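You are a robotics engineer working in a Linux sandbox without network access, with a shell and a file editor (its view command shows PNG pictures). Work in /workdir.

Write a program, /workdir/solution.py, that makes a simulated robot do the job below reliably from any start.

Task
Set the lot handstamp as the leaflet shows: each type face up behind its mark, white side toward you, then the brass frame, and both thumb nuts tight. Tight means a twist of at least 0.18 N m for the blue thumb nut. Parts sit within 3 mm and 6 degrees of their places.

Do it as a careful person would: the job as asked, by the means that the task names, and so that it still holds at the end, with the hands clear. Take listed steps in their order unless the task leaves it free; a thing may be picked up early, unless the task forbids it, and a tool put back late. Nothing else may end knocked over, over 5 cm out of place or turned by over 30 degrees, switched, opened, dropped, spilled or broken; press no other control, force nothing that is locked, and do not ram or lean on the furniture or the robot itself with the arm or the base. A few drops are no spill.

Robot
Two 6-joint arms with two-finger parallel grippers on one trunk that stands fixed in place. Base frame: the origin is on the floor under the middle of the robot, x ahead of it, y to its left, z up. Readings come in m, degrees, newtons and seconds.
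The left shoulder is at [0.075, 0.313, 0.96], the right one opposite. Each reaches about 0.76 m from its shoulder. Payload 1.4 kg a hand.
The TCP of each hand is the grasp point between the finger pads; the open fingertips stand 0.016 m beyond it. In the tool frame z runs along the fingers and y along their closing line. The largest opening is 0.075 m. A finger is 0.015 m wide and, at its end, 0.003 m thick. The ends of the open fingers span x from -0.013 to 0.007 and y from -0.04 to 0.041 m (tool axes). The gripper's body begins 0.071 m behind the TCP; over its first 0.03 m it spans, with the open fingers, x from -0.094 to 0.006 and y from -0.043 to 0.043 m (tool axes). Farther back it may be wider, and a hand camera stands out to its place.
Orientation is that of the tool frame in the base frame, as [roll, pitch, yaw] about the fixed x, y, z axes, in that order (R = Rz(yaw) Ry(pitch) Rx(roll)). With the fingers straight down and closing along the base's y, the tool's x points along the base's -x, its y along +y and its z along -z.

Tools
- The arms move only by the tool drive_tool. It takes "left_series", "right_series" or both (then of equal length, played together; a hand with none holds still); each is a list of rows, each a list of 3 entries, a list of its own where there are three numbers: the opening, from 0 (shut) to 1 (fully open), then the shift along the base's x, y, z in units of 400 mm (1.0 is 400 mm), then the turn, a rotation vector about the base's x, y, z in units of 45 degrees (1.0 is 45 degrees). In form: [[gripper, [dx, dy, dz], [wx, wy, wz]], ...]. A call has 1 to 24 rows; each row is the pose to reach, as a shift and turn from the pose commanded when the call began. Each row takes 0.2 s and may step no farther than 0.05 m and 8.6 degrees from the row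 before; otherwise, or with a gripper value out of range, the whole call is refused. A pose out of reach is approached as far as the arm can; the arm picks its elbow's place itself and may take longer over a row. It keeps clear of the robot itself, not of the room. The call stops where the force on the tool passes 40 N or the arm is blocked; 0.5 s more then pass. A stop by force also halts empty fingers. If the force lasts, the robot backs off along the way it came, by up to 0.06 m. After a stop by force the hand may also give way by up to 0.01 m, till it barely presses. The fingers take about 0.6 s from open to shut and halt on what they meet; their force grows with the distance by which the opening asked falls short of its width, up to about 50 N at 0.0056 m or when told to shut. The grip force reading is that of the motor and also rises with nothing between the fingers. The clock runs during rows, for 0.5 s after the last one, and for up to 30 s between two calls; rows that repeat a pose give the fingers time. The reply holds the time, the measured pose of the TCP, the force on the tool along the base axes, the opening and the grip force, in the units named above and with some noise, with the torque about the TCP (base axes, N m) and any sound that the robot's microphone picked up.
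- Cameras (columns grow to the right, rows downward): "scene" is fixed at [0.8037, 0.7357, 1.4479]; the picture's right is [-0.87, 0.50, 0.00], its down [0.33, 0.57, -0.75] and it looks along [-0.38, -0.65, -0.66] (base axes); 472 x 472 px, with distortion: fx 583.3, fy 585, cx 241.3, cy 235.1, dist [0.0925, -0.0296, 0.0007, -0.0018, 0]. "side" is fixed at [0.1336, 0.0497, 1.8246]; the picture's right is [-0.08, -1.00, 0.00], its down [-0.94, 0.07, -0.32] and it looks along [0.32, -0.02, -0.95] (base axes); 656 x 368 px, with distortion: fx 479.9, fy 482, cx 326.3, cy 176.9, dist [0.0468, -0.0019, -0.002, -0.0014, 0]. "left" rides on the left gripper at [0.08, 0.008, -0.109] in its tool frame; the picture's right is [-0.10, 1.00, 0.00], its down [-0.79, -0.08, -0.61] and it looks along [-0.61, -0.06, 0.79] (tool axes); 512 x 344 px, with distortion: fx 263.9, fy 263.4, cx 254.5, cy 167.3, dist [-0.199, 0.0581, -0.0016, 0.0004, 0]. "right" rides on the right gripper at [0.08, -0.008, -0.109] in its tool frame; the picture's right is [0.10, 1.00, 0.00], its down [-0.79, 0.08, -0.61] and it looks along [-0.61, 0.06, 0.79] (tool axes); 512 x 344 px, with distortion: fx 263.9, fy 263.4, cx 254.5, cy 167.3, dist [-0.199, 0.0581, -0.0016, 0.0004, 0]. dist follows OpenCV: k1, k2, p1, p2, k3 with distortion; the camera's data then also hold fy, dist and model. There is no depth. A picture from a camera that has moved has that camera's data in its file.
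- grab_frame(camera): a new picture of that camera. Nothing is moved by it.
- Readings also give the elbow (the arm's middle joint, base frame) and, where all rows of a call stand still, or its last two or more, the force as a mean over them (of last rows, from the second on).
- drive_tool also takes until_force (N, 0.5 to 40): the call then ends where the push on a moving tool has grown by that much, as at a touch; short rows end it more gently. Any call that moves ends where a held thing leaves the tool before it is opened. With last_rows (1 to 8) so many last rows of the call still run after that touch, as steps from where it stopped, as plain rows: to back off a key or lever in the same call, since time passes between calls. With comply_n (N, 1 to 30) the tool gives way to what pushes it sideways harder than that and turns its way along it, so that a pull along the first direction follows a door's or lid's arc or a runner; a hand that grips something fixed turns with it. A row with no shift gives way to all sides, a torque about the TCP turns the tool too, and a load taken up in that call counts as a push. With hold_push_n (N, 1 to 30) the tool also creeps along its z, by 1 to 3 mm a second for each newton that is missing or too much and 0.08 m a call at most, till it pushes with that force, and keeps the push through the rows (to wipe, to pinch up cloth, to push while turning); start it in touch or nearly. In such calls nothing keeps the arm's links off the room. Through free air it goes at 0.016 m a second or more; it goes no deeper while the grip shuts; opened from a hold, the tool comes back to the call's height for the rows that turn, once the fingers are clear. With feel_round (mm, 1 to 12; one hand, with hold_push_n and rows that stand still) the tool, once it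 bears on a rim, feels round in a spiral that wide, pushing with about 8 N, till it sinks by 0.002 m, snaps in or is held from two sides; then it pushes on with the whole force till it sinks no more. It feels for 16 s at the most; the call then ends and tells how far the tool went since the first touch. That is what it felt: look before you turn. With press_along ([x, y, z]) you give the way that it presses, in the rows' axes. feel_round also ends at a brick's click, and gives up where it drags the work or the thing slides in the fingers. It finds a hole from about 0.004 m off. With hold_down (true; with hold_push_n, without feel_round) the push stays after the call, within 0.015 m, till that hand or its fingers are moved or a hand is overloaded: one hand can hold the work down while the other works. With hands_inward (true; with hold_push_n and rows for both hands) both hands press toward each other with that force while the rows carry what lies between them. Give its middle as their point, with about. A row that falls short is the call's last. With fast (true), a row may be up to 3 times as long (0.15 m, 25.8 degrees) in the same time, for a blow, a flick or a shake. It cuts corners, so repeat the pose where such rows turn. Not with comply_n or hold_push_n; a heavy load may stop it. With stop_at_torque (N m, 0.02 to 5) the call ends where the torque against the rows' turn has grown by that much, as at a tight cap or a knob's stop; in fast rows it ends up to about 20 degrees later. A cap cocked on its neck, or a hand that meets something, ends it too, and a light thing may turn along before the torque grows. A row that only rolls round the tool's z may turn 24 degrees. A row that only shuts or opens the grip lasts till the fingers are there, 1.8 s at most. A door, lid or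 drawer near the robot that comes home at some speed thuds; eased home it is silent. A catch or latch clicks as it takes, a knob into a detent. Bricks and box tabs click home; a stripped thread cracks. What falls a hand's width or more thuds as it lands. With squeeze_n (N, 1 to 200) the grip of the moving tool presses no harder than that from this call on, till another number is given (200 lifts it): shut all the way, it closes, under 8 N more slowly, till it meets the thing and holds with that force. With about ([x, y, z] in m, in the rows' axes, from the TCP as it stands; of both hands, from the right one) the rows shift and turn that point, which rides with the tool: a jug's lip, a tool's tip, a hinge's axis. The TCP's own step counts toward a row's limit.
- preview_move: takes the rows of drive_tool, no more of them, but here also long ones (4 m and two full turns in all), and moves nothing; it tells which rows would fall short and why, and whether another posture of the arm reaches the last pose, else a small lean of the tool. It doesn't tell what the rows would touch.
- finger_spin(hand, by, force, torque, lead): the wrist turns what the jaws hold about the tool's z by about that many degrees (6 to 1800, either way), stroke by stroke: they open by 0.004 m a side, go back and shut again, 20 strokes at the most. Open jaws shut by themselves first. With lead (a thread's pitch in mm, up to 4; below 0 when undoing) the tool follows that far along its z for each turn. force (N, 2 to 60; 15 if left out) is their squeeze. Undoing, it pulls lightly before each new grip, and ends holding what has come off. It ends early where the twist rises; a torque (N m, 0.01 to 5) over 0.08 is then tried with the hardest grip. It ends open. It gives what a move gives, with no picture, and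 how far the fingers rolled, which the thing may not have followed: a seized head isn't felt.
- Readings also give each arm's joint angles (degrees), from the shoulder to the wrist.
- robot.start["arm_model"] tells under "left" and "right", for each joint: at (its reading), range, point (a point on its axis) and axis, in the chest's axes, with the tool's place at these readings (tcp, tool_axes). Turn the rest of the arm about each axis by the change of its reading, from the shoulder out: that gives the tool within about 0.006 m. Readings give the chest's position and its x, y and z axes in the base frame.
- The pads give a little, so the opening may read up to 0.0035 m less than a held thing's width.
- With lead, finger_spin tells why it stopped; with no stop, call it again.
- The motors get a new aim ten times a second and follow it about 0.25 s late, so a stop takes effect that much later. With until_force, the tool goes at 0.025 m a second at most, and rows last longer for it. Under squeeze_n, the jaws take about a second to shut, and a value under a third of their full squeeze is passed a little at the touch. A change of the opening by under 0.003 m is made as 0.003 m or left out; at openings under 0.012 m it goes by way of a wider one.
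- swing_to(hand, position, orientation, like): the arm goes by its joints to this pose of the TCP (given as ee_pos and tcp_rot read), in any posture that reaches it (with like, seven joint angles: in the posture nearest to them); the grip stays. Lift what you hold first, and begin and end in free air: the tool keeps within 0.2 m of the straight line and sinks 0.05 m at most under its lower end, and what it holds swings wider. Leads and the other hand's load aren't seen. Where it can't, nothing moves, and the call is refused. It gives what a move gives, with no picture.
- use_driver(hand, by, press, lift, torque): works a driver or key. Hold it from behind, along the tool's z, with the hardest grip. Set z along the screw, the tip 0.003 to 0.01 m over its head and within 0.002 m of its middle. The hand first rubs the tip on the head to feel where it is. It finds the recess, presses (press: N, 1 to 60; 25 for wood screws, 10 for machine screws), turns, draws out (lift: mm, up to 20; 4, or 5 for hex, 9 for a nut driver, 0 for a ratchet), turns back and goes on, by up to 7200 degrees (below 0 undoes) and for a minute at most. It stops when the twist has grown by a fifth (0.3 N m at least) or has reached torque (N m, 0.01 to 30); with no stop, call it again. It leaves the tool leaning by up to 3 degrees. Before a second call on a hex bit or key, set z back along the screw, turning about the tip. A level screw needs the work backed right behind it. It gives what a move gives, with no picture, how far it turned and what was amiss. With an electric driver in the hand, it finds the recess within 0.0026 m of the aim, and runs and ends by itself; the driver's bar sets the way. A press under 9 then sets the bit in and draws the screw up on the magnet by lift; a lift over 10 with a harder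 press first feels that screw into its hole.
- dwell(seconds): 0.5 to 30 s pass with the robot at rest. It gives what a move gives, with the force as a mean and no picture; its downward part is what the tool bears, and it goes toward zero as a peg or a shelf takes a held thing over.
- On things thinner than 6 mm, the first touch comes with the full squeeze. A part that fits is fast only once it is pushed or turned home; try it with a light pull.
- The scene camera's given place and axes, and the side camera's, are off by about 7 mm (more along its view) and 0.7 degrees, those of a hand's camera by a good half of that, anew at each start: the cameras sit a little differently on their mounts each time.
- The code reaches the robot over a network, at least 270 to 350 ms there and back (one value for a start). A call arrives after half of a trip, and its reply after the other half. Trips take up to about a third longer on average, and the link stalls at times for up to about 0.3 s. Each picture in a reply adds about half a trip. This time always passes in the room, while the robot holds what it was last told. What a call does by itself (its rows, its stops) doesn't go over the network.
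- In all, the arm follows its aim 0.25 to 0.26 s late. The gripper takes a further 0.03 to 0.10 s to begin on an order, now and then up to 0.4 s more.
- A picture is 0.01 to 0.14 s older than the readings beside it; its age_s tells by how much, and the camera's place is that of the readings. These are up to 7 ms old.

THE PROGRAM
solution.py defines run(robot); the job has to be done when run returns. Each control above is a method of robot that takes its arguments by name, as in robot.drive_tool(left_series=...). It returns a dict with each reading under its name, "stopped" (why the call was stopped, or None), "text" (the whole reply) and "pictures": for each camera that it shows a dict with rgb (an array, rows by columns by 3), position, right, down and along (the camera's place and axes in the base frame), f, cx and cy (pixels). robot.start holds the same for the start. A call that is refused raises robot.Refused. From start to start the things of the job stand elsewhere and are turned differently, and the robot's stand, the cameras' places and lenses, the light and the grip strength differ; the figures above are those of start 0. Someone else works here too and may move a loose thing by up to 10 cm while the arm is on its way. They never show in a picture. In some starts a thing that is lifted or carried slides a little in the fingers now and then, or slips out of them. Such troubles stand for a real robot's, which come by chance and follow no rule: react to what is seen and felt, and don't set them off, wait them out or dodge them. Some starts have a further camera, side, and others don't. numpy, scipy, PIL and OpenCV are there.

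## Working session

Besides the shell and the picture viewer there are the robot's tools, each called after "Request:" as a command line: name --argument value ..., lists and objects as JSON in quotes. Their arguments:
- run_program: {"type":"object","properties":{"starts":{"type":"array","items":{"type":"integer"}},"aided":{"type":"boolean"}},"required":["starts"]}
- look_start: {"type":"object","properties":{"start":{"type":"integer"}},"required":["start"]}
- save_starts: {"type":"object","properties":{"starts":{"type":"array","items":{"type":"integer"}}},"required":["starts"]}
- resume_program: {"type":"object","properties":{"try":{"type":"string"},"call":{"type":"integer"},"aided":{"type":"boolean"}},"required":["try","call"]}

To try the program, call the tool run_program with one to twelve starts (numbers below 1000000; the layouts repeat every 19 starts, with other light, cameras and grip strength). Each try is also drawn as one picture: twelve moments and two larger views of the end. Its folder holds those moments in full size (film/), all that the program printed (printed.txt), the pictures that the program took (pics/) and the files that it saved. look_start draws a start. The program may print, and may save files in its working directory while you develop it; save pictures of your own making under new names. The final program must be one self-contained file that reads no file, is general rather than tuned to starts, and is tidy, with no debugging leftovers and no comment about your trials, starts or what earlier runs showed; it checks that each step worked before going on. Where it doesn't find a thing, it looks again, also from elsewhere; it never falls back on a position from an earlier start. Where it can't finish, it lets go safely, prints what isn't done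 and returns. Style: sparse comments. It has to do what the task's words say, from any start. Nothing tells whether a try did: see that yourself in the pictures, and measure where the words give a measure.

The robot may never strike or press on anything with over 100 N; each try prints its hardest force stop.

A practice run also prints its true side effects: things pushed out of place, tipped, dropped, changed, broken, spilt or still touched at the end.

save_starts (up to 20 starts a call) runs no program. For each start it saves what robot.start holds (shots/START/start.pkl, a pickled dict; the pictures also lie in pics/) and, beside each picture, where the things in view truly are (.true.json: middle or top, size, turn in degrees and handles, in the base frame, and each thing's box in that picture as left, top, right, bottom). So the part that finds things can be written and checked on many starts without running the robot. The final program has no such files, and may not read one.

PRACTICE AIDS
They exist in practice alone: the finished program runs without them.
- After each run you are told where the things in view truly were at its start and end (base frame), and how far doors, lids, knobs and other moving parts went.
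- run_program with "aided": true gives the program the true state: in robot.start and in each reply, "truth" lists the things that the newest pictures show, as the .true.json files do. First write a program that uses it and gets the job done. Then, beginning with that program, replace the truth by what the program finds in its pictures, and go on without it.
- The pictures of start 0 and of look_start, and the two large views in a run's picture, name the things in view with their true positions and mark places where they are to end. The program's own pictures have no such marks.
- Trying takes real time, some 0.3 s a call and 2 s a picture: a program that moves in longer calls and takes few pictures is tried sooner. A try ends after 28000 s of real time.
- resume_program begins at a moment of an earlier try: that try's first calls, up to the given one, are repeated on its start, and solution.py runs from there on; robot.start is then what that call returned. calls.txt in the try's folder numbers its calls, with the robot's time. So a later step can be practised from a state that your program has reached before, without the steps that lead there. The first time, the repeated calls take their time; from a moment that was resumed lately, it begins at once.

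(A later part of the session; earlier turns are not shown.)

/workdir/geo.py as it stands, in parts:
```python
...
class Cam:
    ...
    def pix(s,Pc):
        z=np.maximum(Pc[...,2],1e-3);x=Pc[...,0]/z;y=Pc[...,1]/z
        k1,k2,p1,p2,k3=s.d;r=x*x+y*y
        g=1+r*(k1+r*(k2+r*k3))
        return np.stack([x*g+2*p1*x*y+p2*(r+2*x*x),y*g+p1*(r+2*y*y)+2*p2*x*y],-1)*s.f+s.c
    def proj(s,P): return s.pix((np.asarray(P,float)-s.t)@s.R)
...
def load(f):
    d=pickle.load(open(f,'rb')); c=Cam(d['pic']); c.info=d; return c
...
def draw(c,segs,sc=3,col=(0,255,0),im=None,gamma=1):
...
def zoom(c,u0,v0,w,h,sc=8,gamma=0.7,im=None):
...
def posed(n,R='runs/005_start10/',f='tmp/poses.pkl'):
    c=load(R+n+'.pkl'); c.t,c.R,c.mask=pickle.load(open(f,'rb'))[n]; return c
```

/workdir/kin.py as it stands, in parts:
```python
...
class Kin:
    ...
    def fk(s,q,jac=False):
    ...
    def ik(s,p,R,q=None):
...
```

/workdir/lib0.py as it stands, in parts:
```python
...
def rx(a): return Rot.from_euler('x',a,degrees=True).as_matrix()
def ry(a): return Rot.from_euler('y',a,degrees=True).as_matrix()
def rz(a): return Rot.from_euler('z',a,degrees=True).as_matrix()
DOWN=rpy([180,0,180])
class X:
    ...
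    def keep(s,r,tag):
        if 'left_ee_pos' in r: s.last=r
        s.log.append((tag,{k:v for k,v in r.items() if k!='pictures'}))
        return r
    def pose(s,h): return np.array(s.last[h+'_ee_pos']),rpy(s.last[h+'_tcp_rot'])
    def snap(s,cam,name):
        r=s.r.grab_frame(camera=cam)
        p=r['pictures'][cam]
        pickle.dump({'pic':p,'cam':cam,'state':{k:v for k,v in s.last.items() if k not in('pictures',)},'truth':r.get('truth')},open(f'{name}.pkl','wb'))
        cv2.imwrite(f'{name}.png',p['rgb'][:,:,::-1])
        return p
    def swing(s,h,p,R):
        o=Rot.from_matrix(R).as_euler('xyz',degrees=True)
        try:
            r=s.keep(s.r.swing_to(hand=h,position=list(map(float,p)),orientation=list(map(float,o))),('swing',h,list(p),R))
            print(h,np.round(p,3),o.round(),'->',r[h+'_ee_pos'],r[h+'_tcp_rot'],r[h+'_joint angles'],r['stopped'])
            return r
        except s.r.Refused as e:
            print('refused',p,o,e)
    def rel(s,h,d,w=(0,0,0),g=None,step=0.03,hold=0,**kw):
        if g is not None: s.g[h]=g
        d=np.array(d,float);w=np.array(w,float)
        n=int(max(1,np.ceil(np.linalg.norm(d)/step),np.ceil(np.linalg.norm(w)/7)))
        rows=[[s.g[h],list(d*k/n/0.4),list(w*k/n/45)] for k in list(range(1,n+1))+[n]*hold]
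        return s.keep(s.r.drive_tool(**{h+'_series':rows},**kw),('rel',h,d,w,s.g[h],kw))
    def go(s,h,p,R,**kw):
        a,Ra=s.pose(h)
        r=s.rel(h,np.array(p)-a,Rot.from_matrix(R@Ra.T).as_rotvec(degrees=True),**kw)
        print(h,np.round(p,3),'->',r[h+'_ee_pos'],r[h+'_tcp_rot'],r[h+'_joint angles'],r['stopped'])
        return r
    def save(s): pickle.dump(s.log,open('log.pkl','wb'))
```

View /workdir/tmp/v1.png

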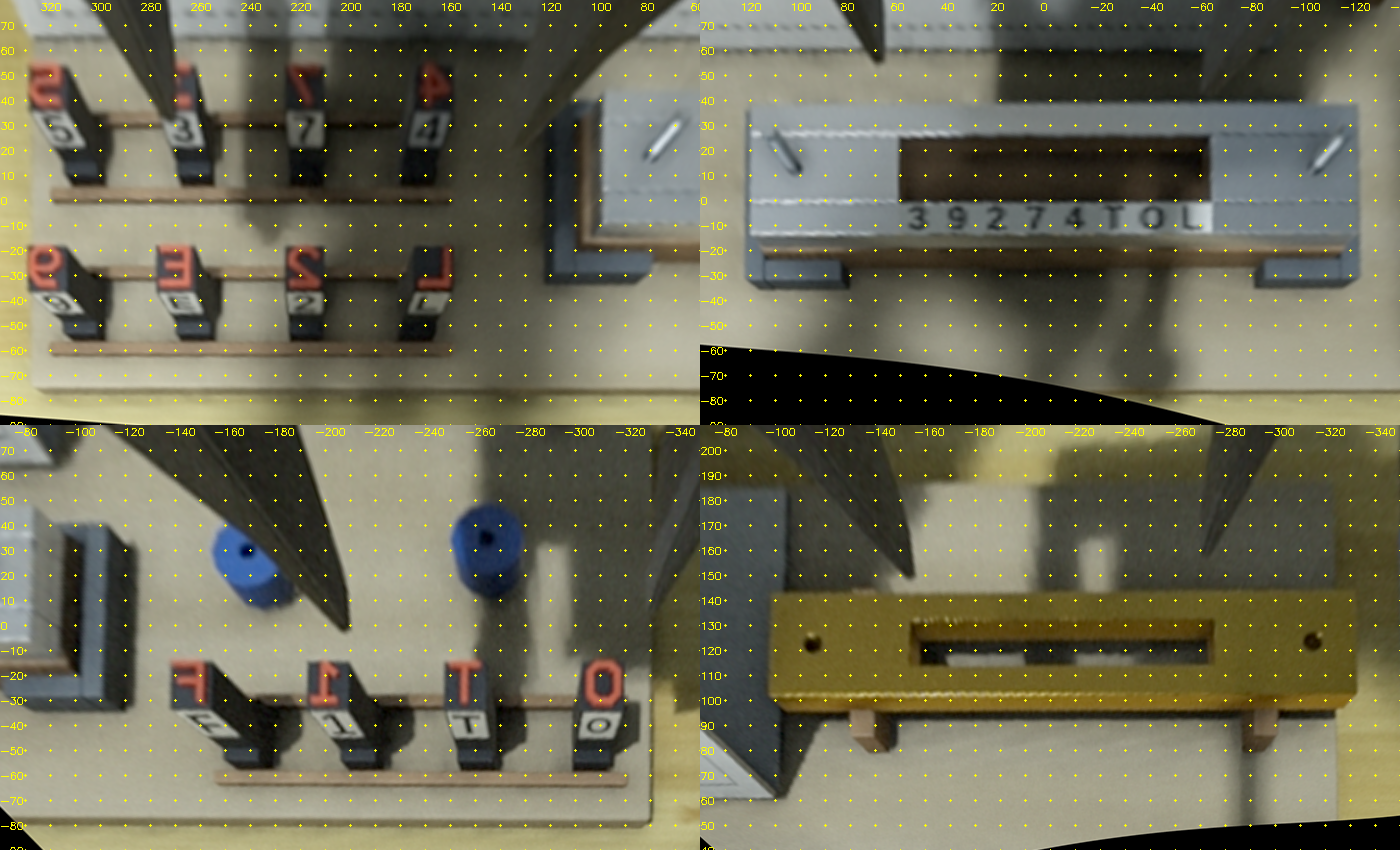

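```bash
cd /workdir; cat > trk.py <<'E'
import numpy as np, cv2
from scipy.spatial.transform import Rotation as Rot
MAT=dict(table=(200,175,100),board=(175,167,142),type=(40,42,47),label=(200,200,195),alu=(150,155,162),wood=(135,100,72),rail=(160,128,95),
 cradle=(68,76,86),paper=(200,202,198),brass=(140,108,22),nut=(35,70,160),strip=(225,225,222),grey=(85,92,100),finger=(55,55,55))
MATS=list(MAT); LOGC=np.log(np.array(list(MAT.values()),float))
U=np.array([[x,y,z] for x in(-1,1) for y in(-1,1) for z in(-1,1)],float)
EDG=np.array([(i,j) for i in range(8) for j in range(i) if bin(i^j).count('1')==1])
class Boxes:
    def __init__(s,L):
        s.C=np.array([b[0] for b in L],float);s.H=np.array([b[1] for b in L],float);s.R=np.array([b[2] for b in L],float)
        s.m=np.array([MATS.index(b[3]) for b in L]);s.tag=np.array([b[4] for b in L])
    def pt(s,i,u): return s.C[i]+np.einsum('nij,nj->ni',s.R[i],s.H[i]*u)
    def cast(s,o,D):
        ol=np.einsum('mji,mj->mi',s.R,o-s.C).astype(np.float32)
        d=(D.astype(np.float32)@s.R.transpose(1,0,2).reshape(3,-1).astype(np.float32)).reshape(len(D),-1,3)
        inv=1/np.where(np.abs(d)<1e-9,1e-9,d);h=np.abs(inv)*s.H.astype(np.float32);m=-ol*inv
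        lo=m-h;hi=m+h
        a=np.maximum(np.maximum(lo[...,0],lo[...,1]),lo[...,2]);b=np.minimum(np.minimum(hi[...,0],hi[...,1]),hi[...,2])
        a=np.where((a<=b)&(a>0),a,np.inf);i=a.argmin(1);n=np.arange(len(D))
        return a[n,i],i,lo[n,i].argmax(1)
def B(x0,x1,y0,y1,z0,z1,mat,tag,R=np.eye(3),t=np.zeros(3)):
    return (R@np.array([x0+x1,y0+y1,z0+z1])/2+t,np.abs([x1-x0,y1-y0,z1-z0])/2,R,mat,tag)
def samples(c,S,step=3.,side=1.3,skip=()):
    M=len(S.C);bi=np.repeat(np.arange(M),12);ua=np.tile(U[EDG[:,0]],(M,1));ub=np.tile(U[EDG[:,1]],(M,1))
    a=S.pt(bi,ua);b=S.pt(bi,ub);L=np.linalg.norm(b-a,axis=1)
    k=np.clip(((c.t-a)*(b-a)).sum(1)/np.maximum(L*L,1e-12),0,1);dist=np.linalg.norm(a+(b-a)*k[:,None]-c.t,axis=1)
    n=np.minimum((L/dist*c.f[0]/step).astype(int),120);n[np.isin(S.tag[bi],skip)]=0
    e=np.repeat(np.arange(len(n)),n);f=(np.arange(len(e))-np.repeat(np.cumsum(n)-n,n)+.5)/n[e]
    i=bi[e];u=ua[e]+(ub[e]-ua[e])*f[:,None];P=S.pt(i,u);T=((b-a)/np.maximum(L,1e-9)[:,None])[e]
    Pc=(P-c.t)@c.R;uv=c.pix(Pc);h,w=c.rgb.shape[:2]
    ok=(Pc[:,2]>.03)&(np.hypot(Pc[:,0],Pc[:,1])<1.5*Pc[:,2])&(uv[:,0]>4)&(uv[:,0]<w-5)&(uv[:,1]>4)&(uv[:,1]<h-5)
    if c.mask is not None: ok[ok]=c.mask[uv[ok,1].round().astype(int),uv[ok,0].round().astype(int)]==0
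    i,u,P,T,uv=i[ok],u[ok],P[ok],T[ok],uv[ok]
    D=P-c.t;r=np.linalg.norm(D,axis=1);D/=r[:,None]
    ok=S.cast(c.t,D)[0]>r-.0004
    i,u,P,T,uv,D,r=i[ok],u[ok],P[ok],T[ok],uv[ok],D[ok],r[ok]
    N=np.cross(D,T);N/=np.linalg.norm(N,axis=1)[:,None]+1e-9
    tt=c.proj(P+T*1e-4)-uv;nn=np.c_[-tt[:,1],tt[:,0]];nn/=np.linalg.norm(nn,axis=1)[:,None]+1e-12
    nn*=np.sign(((c.proj(P+N*1e-4)-uv)*nn).sum(1))[:,None]
    col=[];ids=[]
    for k in(-side,-.15,.15,side):
        t,j,ax=S.cast(c.t,D+N*k/c.f[0]);up=np.abs(S.R[j,2,ax])
        col.append(LOGC[S.m[j]]+(np.where(S.m[j]==MATS.index('paper'),1,up)[:,None]-1)*.35);ids.append(np.where(np.isfinite(t),S.m[j],-1))
    ids=np.array(ids)
    ok=(ids[0]==ids[1])&(ids[2]==ids[3])&(ids[0]!=ids[3])&(ids.min(0)>=0)
    return dict(i=i[ok],u=u[ok],P=P[ok],uv=uv[ok],n=nn[ok],e=(col[3]-col[0])[ok],m=ids[[0,3]].T[ok])
W=np.array([[1/3,1/3,1/3],[2.5,0,-2.5],[-2,4,-2]])
def search(c,s,rng):
    if not hasattr(c,'fl'): c.fl=cv2.GaussianBlur(c.rgb.astype(np.float32),(0,0),.5)
    k=np.arange(-rng-2,rng+2.01,.5);n=s['n'];t=np.c_[n[:,1],-n[:,0]];pr=0
    for o in(-1,0,1):
        g=(s['uv'][:,None]+o*t[:,None]+k[None,:,None]*n[:,None]).astype(np.float32)
        pr=pr+cv2.remap(c.fl,g[...,0],g[...,1],cv2.INTER_CUBIC,borderMode=cv2.BORDER_REPLICATE)/3
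    lg=np.log(np.maximum(pr,0)+8);d=(lg[:,6:]-lg[:,:-6])@W.T;e=s['e']@W.T
    metal=np.isin(s['m'],[MATS.index('alu')]).any(1)&~np.isin(s['m'],[MATS.index('type')]).any(1)
    mag=np.linalg.norm(d,axis=2);cos=(d*e[:,None]).sum(2)/(mag*np.linalg.norm(e,axis=1)[:,None]+1e-9)
    good=(mag>.12)&((cos>.4)|metal[:,None])
    gr=np.linalg.norm(pr[:,4:-2]-pr[:,2:-4],axis=2)
    pk=(gr[:,1:-1]>=gr[:,:-2])&(gr[:,1:-1]>gr[:,2:])&good[:,1:-1]&(gr[:,1:-1]>4)
    off=k[4:-4]+.25*(gr[:,2:]-gr[:,:-2])/np.maximum(2*gr[:,1:-1]-gr[:,2:]-gr[:,:-2],1e-6)
    sc=np.where(pk,np.minimum(gr[:,1:-1]/gr.max(1,keepdims=True).clip(1e-6),.6)*np.exp(-.5*(off/rng*1.3)**2),0)
    j=sc.argmax(1);a=np.arange(len(j))
    return off[a,j],sc[a,j]>0,gr[a,j+1],pr[a,j+4+3].mean(1)-pr[a,j+4-3].mean(1)
E
cat > model0.py <<'E'
from trk import *
G0=dict(bx0=-75.5,by=328,wx=25,wy=112.5,wz=17,px=23,py=110,pz=25,sx=12,sy=57,fx=12,fz=7,tx=8,ty=7,tz=34,lw=6.3,l0=19.5,l1=33,
 r0=13.5,r1=18.5,rz=3,ry0=159,ry1=319,cx1=34,cx0=26,cy0=113.5,cy1=121.5,cz=8,cy2=83,lx=65,la=15,ly0=-92,ly1=328,
 Fx=20,Fy=110.5,Fwx=8.5,Fwy=57,ux0=85,ux1=145,uy=75,uw=5,mx0=-22.8,mx1=-12.2,my=57,st=94,sr=2.3,sz=43.5,Fz=20)
TY=[(-45,y) for y in(173,217,261,305,-173,-217,-261,-305)]+[(17,y) for y in(173,217,261,305)]
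def model(G):
    g=type('G',(),{k:v/1000 for k,v in G.items()});L=[B(-.3,.5,-.5,.8,-.05,-.012,'table','table'),B(g.bx0,.207,-g.by,g.by,-.012,0,'board','board')]
    L+=[B(-g.wx,g.wx,-g.wy,g.wy,0,g.wz,'wood','block'),B(g.mx0,g.mx1,-g.my,g.my,g.pz,g.pz+.0002,'strip','block')]
    for s in(-1,1):
        L+=[B(s*g.sx,s*g.px,-g.py,g.py,g.wz,g.pz,'alu','block'),B(-g.sx,g.sx,s*g.sy,s*g.py,g.wz,g.pz,'alu','block'),B(-g.sr,g.sr,s*g.st-g.sr,s*g.st+g.sr,g.pz,g.sz,'grey','stud')]
        L+=[B(-g.cx1,g.cx1,s*g.cy0,s*g.cy1,0,g.cz,'cradle','board')]+[B(k*g.cx0,k*g.cx1,s*g.cy2,s*g.cy0,0,g.cz,'cradle','board') for k in(-1,1)]
        L+=[B(x+s*g.r0,x+s*g.r1,k*g.ry0,k*g.ry1,0,g.rz,'rail','board') for x,k in((-.045,1),(.017,1),(-.045,-1))]
        L+=[B(.115+s*g.Fwx,.115+s*g.Fx,-.213-g.Fy,-.213+g.Fy,.012,g.Fz,'brass','frame'),B(.115-g.Fwx,.115+g.Fwx,-.213+s*g.Fwy,-.213+s*g.Fy,.012,g.Fz,'brass','frame'),
            B(g.ux0,g.ux1,-.213+s*g.uy-g.uw,-.213+s*g.uy+g.uw,0,.012,'rail','board')]
    L+=[B(0,.003,g.ly0,g.ly1,0,.297,'paper','board',Rot.from_euler('y',G['la'],degrees=True).as_matrix(),np.array([g.lx,0,0.0008])),B(g.lx+.005,.2,g.ly0,g.ly1,0,.004,'grey','stud')]
    for x,y in TY:
        t=np.array([x,y,0])/1000
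        L+=[B(-g.fx,g.fx,-g.ty,g.ty,0,g.fz,'type','type',t=t),B(-g.tx,g.tx,-g.ty,g.ty,g.fz,g.tz,'type','type',t=t),B(-g.tx-.0002,-g.tx,-g.lw,g.lw,g.l0,g.l1,'label','type',t=t)]
    return Boxes(L)
E
cat > tmp/ba2.py <<'E'
import sys;sys.path.insert(0,'.')
from geo import *
from model0 import *
import time
np.set_printoptions(precision=2,suppress=True,linewidth=150)
names=['l%02d'%i for i in range(15)]+['r%02d'%i for i in range(10)]
cams=[posed(n) for n in names]
G=dict(G0);keys=[k for k in G if k not in('st','sr','sz','wy','wx','Fz')]
def Jpose(c,P,n):
    Pc=(P-c.t)@c.R;u=c.pix(Pc);g=np.stack([((c.pix(Pc+1e-6*c.R[k])-u)*n).sum(1)/1e-6 for k in range(3)],1)
    return g,np.c_[-g,-np.cross(P-c.t,g)]
for it,rng in enumerate([10,10,8,8,6,6,4,4,3,3,3,2,2,2,2]):
    S=model(G);SS=[model({**G,k:G[k]+.01}) for k in keys];N=len(cams)
    H=np.zeros((6*N+len(keys),)*2);b=np.zeros(len(H));st=[]
    for ci,c in enumerate(cams):
        s=samples(c,S,skip=('table','stud'));off,ok,gr,df=search(c,s,rng)
        g,J=Jpose(c,s['P'],s['n']);Jg=np.stack([((T.pt(s['i'],s['u'])-s['P'])*g).sum(1)/.01 for T in SS],1)
        J=np.c_[J,Jg*(it>3)];w=ok/(1+(off/(rng*.25))**2)*np.minimum(gr/25,1)/.3**2/4
        ix=np.r_[6*ci:6*ci+6,6*N:len(H)];H[np.ix_(ix,ix)]+=J.T@(J*w[:,None]);b[ix]+=J.T@(w*off)
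        st.append((len(off),(ok&(abs(off)<1)).mean()));c.s=s;c.off=off;c.ok=ok
    H+=np.diag(np.r_[np.tile([1/.005**2]*3+[1/.03**2]*3,N),[1/.5**2]*len(keys)])
    d=np.linalg.solve(H,b)
    for ci,c in enumerate(cams): c.t=c.t+d[6*ci:6*ci+3];c.R=Rot.from_rotvec(d[6*ci+3:6*ci+6]).as_matrix()@c.R
    for k,v in zip(keys,d[6*N:]): G[k]+=v
print([(n,a,round(float(f),2)) for n,(a,f) in zip(names,st)])
sd=np.sqrt(np.diag(np.linalg.inv(H)))[6*N:]
print(' '.join('%s=%.2f(%.2f)'%(k,G[k],e) for k,e in zip(keys,sd)))
pickle.dump({n:(c.t,c.R,c.mask) for n,c in zip(names,cams)},open('tmp/poses2.pkl','wb'));pickle.dump(G,open('tmp/G.pkl','wb'))
ims=[]
for n in('l04','l07','r03','l02'):
    c=cams[names.index(n)];im=draw(c,[],2,gamma=.7)
    for u,o,k in zip(c.s['uv'],c.off,c.ok): cv2.circle(im,tuple((((u+.5)*2-.5)*16).astype(int)),10,(0,255,0) if k and abs(o)<.7 else (0,0,255),-1,cv2.LINE_AA,4)
    ims.append(im[::-1,::-1][200:])
cv2.imwrite('tmp/v1.png',np.vstack([np.hstack(ims[:2]),np.hstack(ims[2:])]))
E
time python3 tmp/ba2.py
```

```text
[('l00', 1183, 0.87), ('l01', 1336, 0.87), ('l02', 1358, 0.86), ('l03', 1364, 0.84), ('l04', 1196, 0.81), ('l05', 1035, 0.79), ('l06', 1149, 0.79), ('l07', 274, 0.86), ('l08', 413, 0.8), ('l09', 537, 0.4), ('l10', 566, 0.55), ('l11', 787, 0.78), ('l12', 936, 0.81), ('l13', 804, 0.77), ('l14', 584, 0.79), ('r00', 1076, 0.89), ('r01', 1034, 0.81), ('r02', 674, 0.77), ('r03', 556, 0.8), ('r04', 496, 0.83), ('r05', 774, 0.69), ('r06', 578, 0.84), ('r07', 569, 0.74), ('r08', 629, 0.83), ('r09', 1187, 0.91)]
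bx0=-71.37(0.04) by=328.93(0.06) wz=12.53(0.05) px=23.95(0.02) py=110.30(0.05) pz=24.37(0.04) sx=14.77(0.05) sy=57.08(0.07) fx=12.10(0.05) fz=8.33(0.11) tx=7.80(0.03) ty=6.74(0.02) tz=32.61(0.07) lw=6.05(0.03) l0=17.20(0.08) l1=31.74(0.08) r0=12.48(0.02) r1=18.03(0.02) rz=2.08(0.07) ry0=157.98(0.08) ry1=320.10(0.11) cx1=33.54(0.03) cx0=26.04(0.06) cy0=113.25(0.08) cy1=121.00(0.05) cz=9.74(0.08) cy2=83.34(0.08) lx=67.16(0.05) la=13.70(0.11) ly0=-92.24(0.07) ly1=328.63(0.08) Fx=19.89(0.03) Fy=110.28(0.08) Fwx=9.00(0.03) Fwy=57.06(0.13) ux0=85.45(0.08) ux1=144.49(0.18) uy=78.27(0.08) uw=6.26(0.08) mx0=-23.92(0.03) mx1=-12.59(0.03) my=56.38(0.07)
real	0m10.363s
user	0m17.529s
sys	0m2.839s
```

View /workdir/tmp/v1.png

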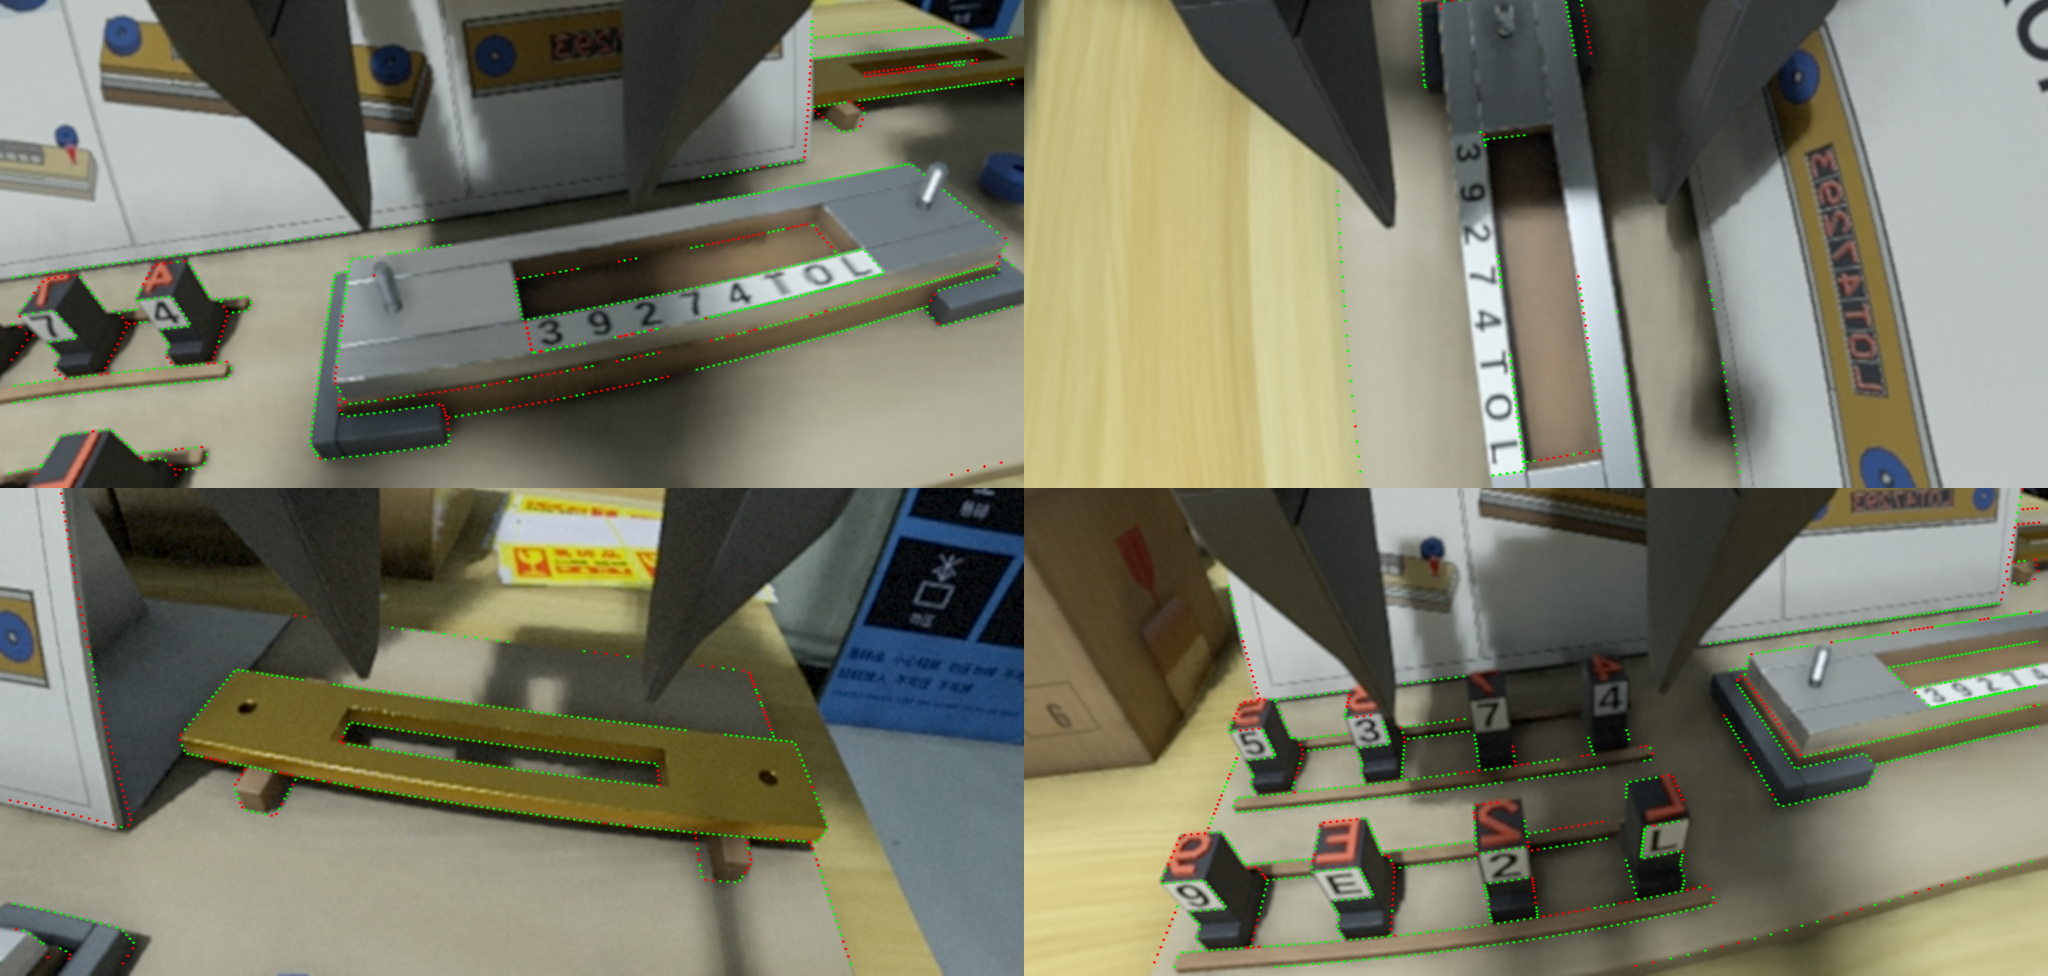

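```bash
cd /workdir; cat > tmp/z.py <<'E'
import sys;sys.path.insert(0,'.')
from geo import *
R='runs/005_start10/'
a=zoom(load(R+'r09.pkl'),220,50,160,110,6);b=zoom(load(R+'l05.pkl'),230,10,160,110,6)
c=zoom(load(R+'r07.pkl'),190,20,160,110,6);d=zoom(load(R+'l02.pkl'),10,90,160,110,6)
cv2.imwrite('tmp/v1.png',np.vstack([np.hstack([a,b]),np.hstack([c,d])])[::-1,::-1])
E
python3 tmp/z.py
```

```text
(no output)
```

View /workdir/tmp/v1.png

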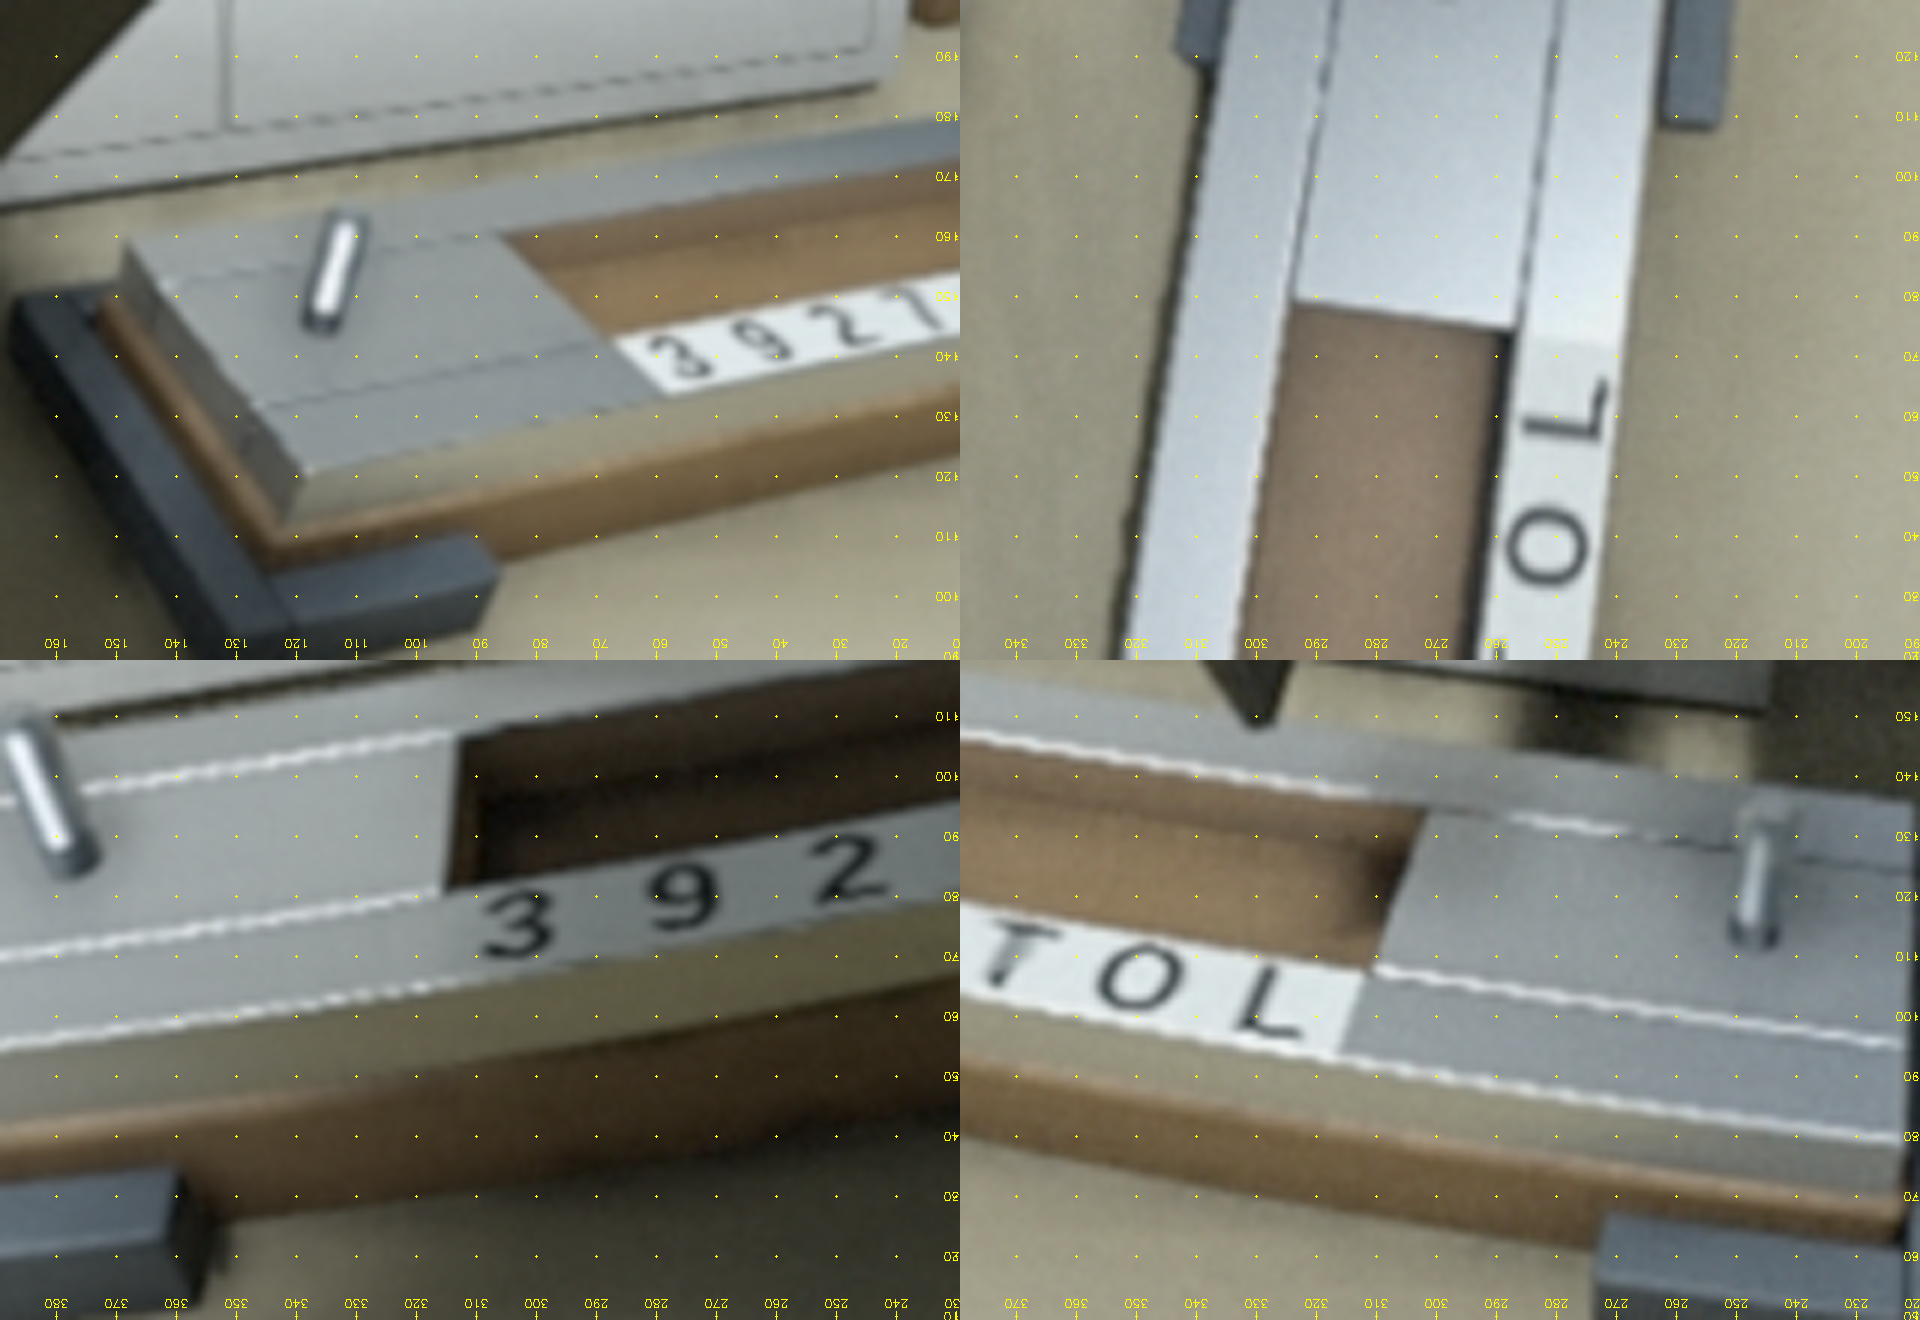

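```bash
cd /workdir; python3 - <<'E'
s=open('trk.py').read()
s=s.replace("finger=(55,55,55))","finger=(55,55,55),skirt=(125,120,95),edge=(135,120,85),dark=(25,27,30),rail2=(115,88,62),brass2=(125,85,12),wood2=(115,84,55))\nSIDE=dict(alu='skirt',board='edge',cradle='dark',type='dark',rail='rail2',brass='brass2',wood='wood2')")
s=s.replace("s.tag=np.array([b[4] for b in L])","s.tag=np.array([b[4] for b in L]);s.ms=np.array([MATS.index(SIDE.get(b[3],b[3])) for b in L])")
s=s.replace("""up=np.abs(S.R[j,2,ax])
        col.append(LOGC[S.m[j]]+(np.where(S.m[j]==MATS.index('paper'),1,up)[:,None]-1)*.35);ids.append(np.where(np.isfinite(t),S.m[j],-1))""","""m=np.where(ax==2,S.m[j],S.ms[j])
        col.append(LOGC[m]);ids.append(np.where(np.isfinite(t),m,-1))""")
s=s.replace("(ids.min(0)>=0)","(ids.min(0)>=0)&(np.linalg.norm((col[3]-col[0])@W.T,axis=1)>.45)")
s=s.replace("""    good=(mag>.12)&((cos>.4)|metal[:,None])""","""    cos2=(d[...,1:]*e[:,None,1:]).sum(2)/(np.linalg.norm(d[...,1:],axis=2)*np.linalg.norm(e[:,1:],axis=1)[:,None]+1e-9)
    good=(mag>.12)&((cos>.4)|(metal[:,None]&(cos2>.6)))""")
open('trk.py','w').write(s)
s=open('model0.py').read()
s=s.replace("        L+=[B(-g.cx1","        L+=[B(s*(g.sx-2e-5),s*g.sx,-g.sy,g.sy,g.wz,g.pz,'wood','block'),B(-g.sx,g.sx,s*(g.sy-2e-5),s*g.sy,g.wz,g.pz,'wood','block')]\n        L+=[B(-g.cx1")
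s=s.replace("B(g.lx+.005,.2,g.ly0,g.ly1,0,.004,'grey','stud')]","B(g.lx+.005,.2,g.ly0,g.ly1,0,.004,'grey','stud'),B(g.lx-.001,g.lx+.004,g.ly0,g.ly1,0,.0007,'dark','stud')]").replace("np.array([g.lx,0,0.0008])","np.array([g.lx,0,0.002])")
s=s.replace("B(-.3,.5,-.5,.8,","B(-.2,.5,-.37,.8,")
s=s.replace("wz=17,px=23,py=110,pz=25","wz=16,px=23.5,py=110.3,pz=24.4").replace("tz=34,lw=6.3,l0=19.5,l1=33","tz=33,lw=6.1,l0=17.5,l1=32").replace("cz=8","cz=10").replace("uy=75,uw=5","uy=78,uw=6").replace("lx=65","lx=67")
open('model0.py','w').write(s)
E
sed -i "s/cams=\[posed(n) for n in names\]/cams=[posed(n,f='tmp\/poses2.pkl') for n in names]/; s/,'wy','wx','Fz')/,'Fz')/; s/open('tmp\/poses2.pkl','wb')/open('tmp\/poses3.pkl','wb')/; s/('l04','l07','r03','l02')/('l04','l07','l09','l10')/" tmp/ba2.py; time python3 tmp/ba2.py
```

```text
[('l00', 1227, 0.83), ('l01', 1466, 0.85), ('l02', 1536, 0.86), ('l03', 1585, 0.86), ('l04', 1451, 0.89), ('l05', 1114, 0.93), ('l06', 1365, 0.87), ('l07', 401, 0.83), ('l08', 400, 0.69), ('l09', 537, 0.44), ('l10', 515, 0.61), ('l11', 685, 0.75), ('l12', 762, 0.75), ('l13', 725, 0.74), ('l14', 810, 0.8), ('r00', 1130, 0.83), ('r01', 1212, 0.82), ('r02', 852, 0.83), ('r03', 756, 0.83), ('r04', 665, 0.89), ('r05', 806, 0.57), ('r06', 632, 0.76), ('r07', 750, 0.85), ('r08', 737, 0.9), ('r09', 1433, 0.94)]
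bx0=-75.33(0.03) by=328.96(0.06) wx=24.41(0.03) wy=111.45(0.15) wz=15.54(0.35) px=23.94(0.02) py=110.38(0.04) pz=24.74(0.04) sx=12.42(0.01) sy=56.73(0.03) fx=11.96(0.04) fz=9.07(0.07) tx=7.80(0.02) ty=6.71(0.02) tz=33.07(0.06) lw=6.08(0.03) l0=17.73(0.08) l1=32.55(0.46) r0=12.74(0.03) r1=17.77(0.03) rz=2.94(0.07) ry0=158.22(0.08) ry1=319.91(0.11) cx1=33.44(0.03) cx0=25.86(0.05) cy0=113.16(0.06) cy1=120.83(0.04) cz=10.00(0.05) cy2=83.35(0.06) lx=66.47(0.05) la=15.02(0.09) ly0=-92.24(0.07) ly1=328.73(0.08) Fx=19.97(0.03) Fy=110.34(0.08) Fwx=8.90(0.03) Fwy=57.30(0.08) ux0=85.47(0.09) ux1=143.47(0.30) uy=79.83(0.08) uw=4.79(0.08) mx0=-22.80(0.50) mx1=-12.45(0.02) my=57.00(0.50)
real	0m11.935s
user	0m20.208s
sys	0m3.372s
```

View /workdir/tmp/v1.png

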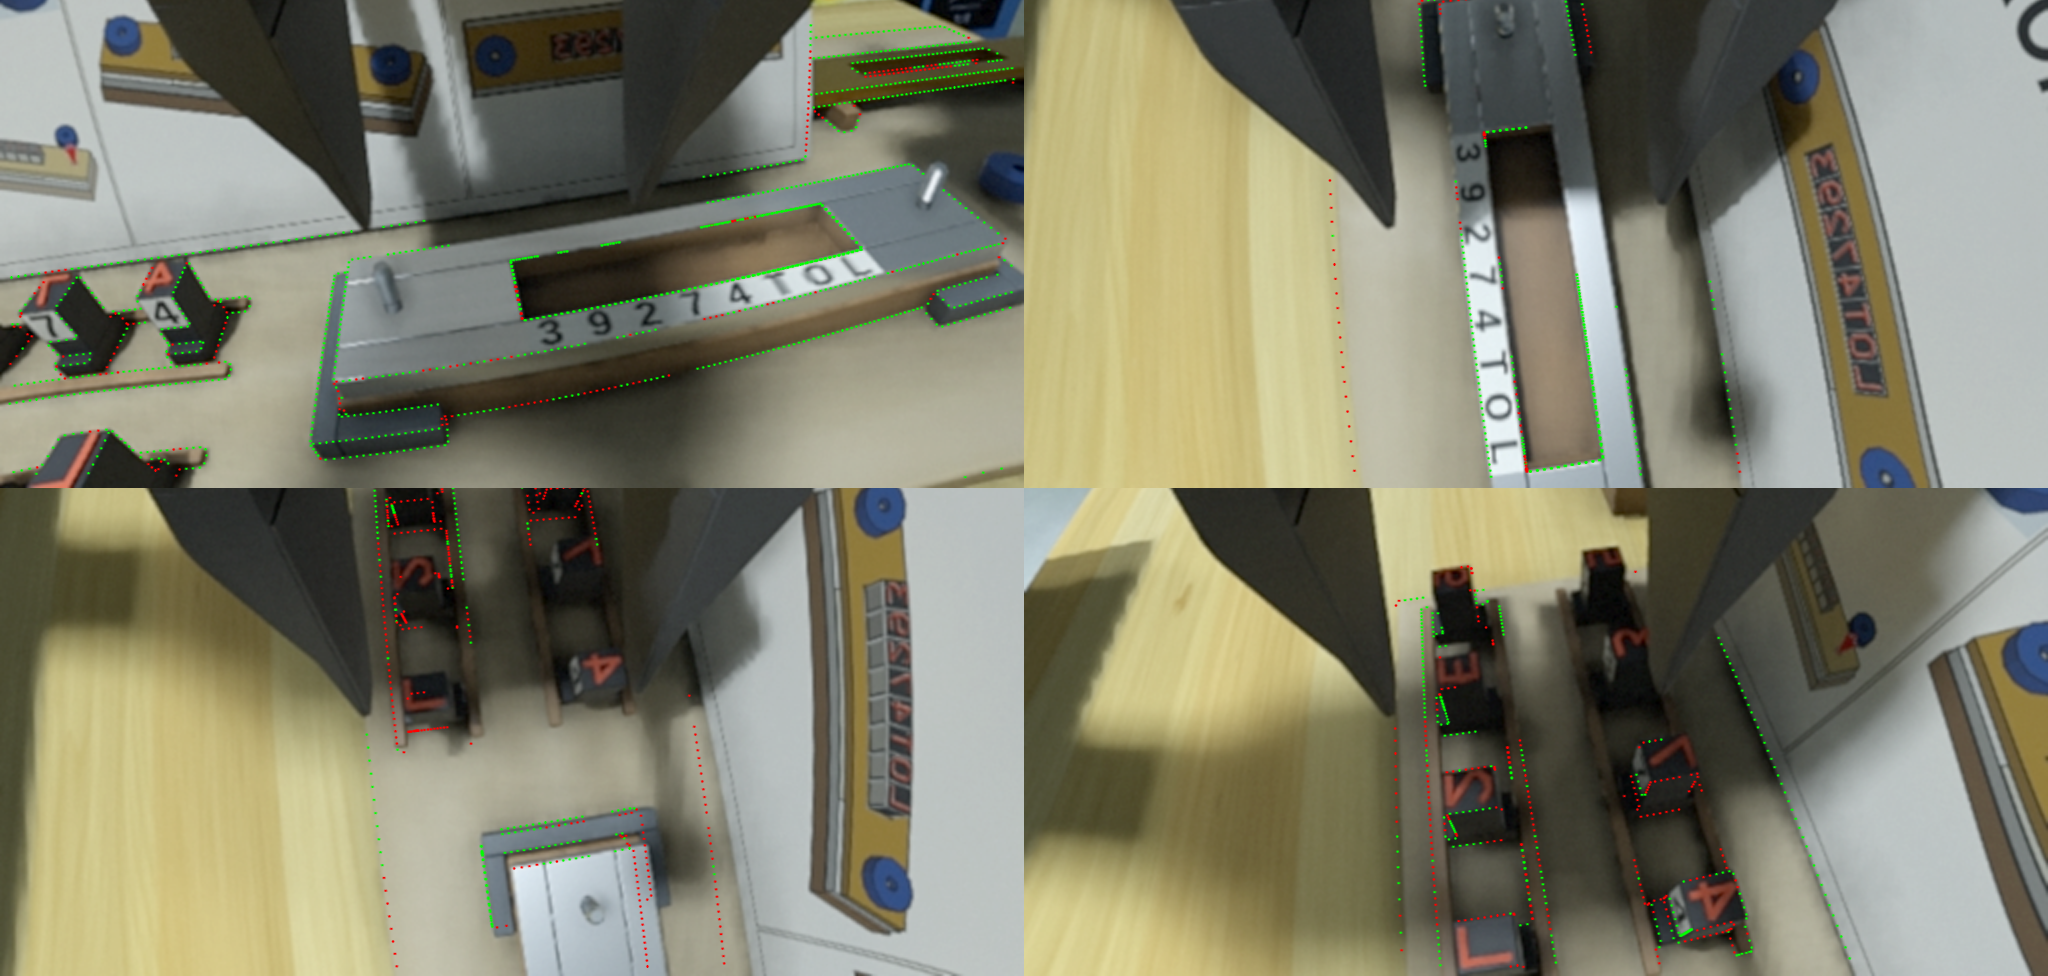

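```bash
cd /workdir; cat lib0.py kin.py > solution.py; cat >> solution.py <<'E'
def run(robot):
    x=X(robot)
    def T(yaw,tilt=0,side=0): return rx(side)@ry(-tilt)@rz(yaw)@DOWN
    for h,y in(('left',0.25),('right',-0.15)):
        x.swing(h,[0.30,y,0.78],T(0,-12) if 0 else T(0,0))
        x.go(h,[0.24,y,0.78],T(0,0))
        for g in(1,.8,.6,.4,.2,0):
            r=x.rel(h,[0,0,0],g=g,hold=3);print(r[h+'_opening'],r[h+'_finger_force']);x.snap(h,'%s_g%02d'%(h,g*10))
        x.rel(h,[0.05,0,0.12],g=1)
    x.go('right',[0.33,-0.09,0.90],T(90,0,20))
    for i,(p,R) in enumerate([([0.33,0.02,0.82],T(0)),([0.33,0.04,0.82],T(60)),([0.33,0.08,0.82],T(-80))]):
        x.go('left',np.array(p)+[0,.05,0],R);x.go('left',p,R);x.snap('right','s%d'%i);x.snap('scene','t%d'%i)
    x.go('left',[0.3,0.3,0.9],T(0))
    rng=np.random.default_rng(0)
    for h,p,R in(('left',[0.40,0.10,0.83],T(0,20)),('right',[0.46,-0.2,0.83],T(-90,0,10))):
        x.go(h,p,R)
        K=Kin(robot.start,h);q=K.ik(np.array(p),R)[0];pc,Rc=K.fk(q);q0=q.copy();D=[]
        for k in range(60):
            q=q0+np.radians(rng.uniform(-1,1,6)*(2.0 if k%3==0 else 0)) if k%3==0 else q+np.radians(rng.uniform(-.5,.5,6))
            p1,R1=K.fk(q);r=x.rel(h,p1-pc,Rot.from_matrix(R1@Rc.T).as_rotvec(degrees=True));pc,Rc=p1,R1
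            m=K.ik(*x.pose(h),q)[0]
            r=x.keep(robot.dwell(seconds=1.0),'dwell') if k%5==0 else r
            D.append(np.degrees([q,m,K.ik(*x.pose(h),q)[0]]))
            if k%2==0: x.snap(h,'%s_m%02d'%(h,k))
        np.save(h+'_play.npy',np.array(D))
        x.go(h,[0.3,0.3 if h=='left' else -.3,0.9],T(0))
    x.save()
E
```

```text
(no output)
```

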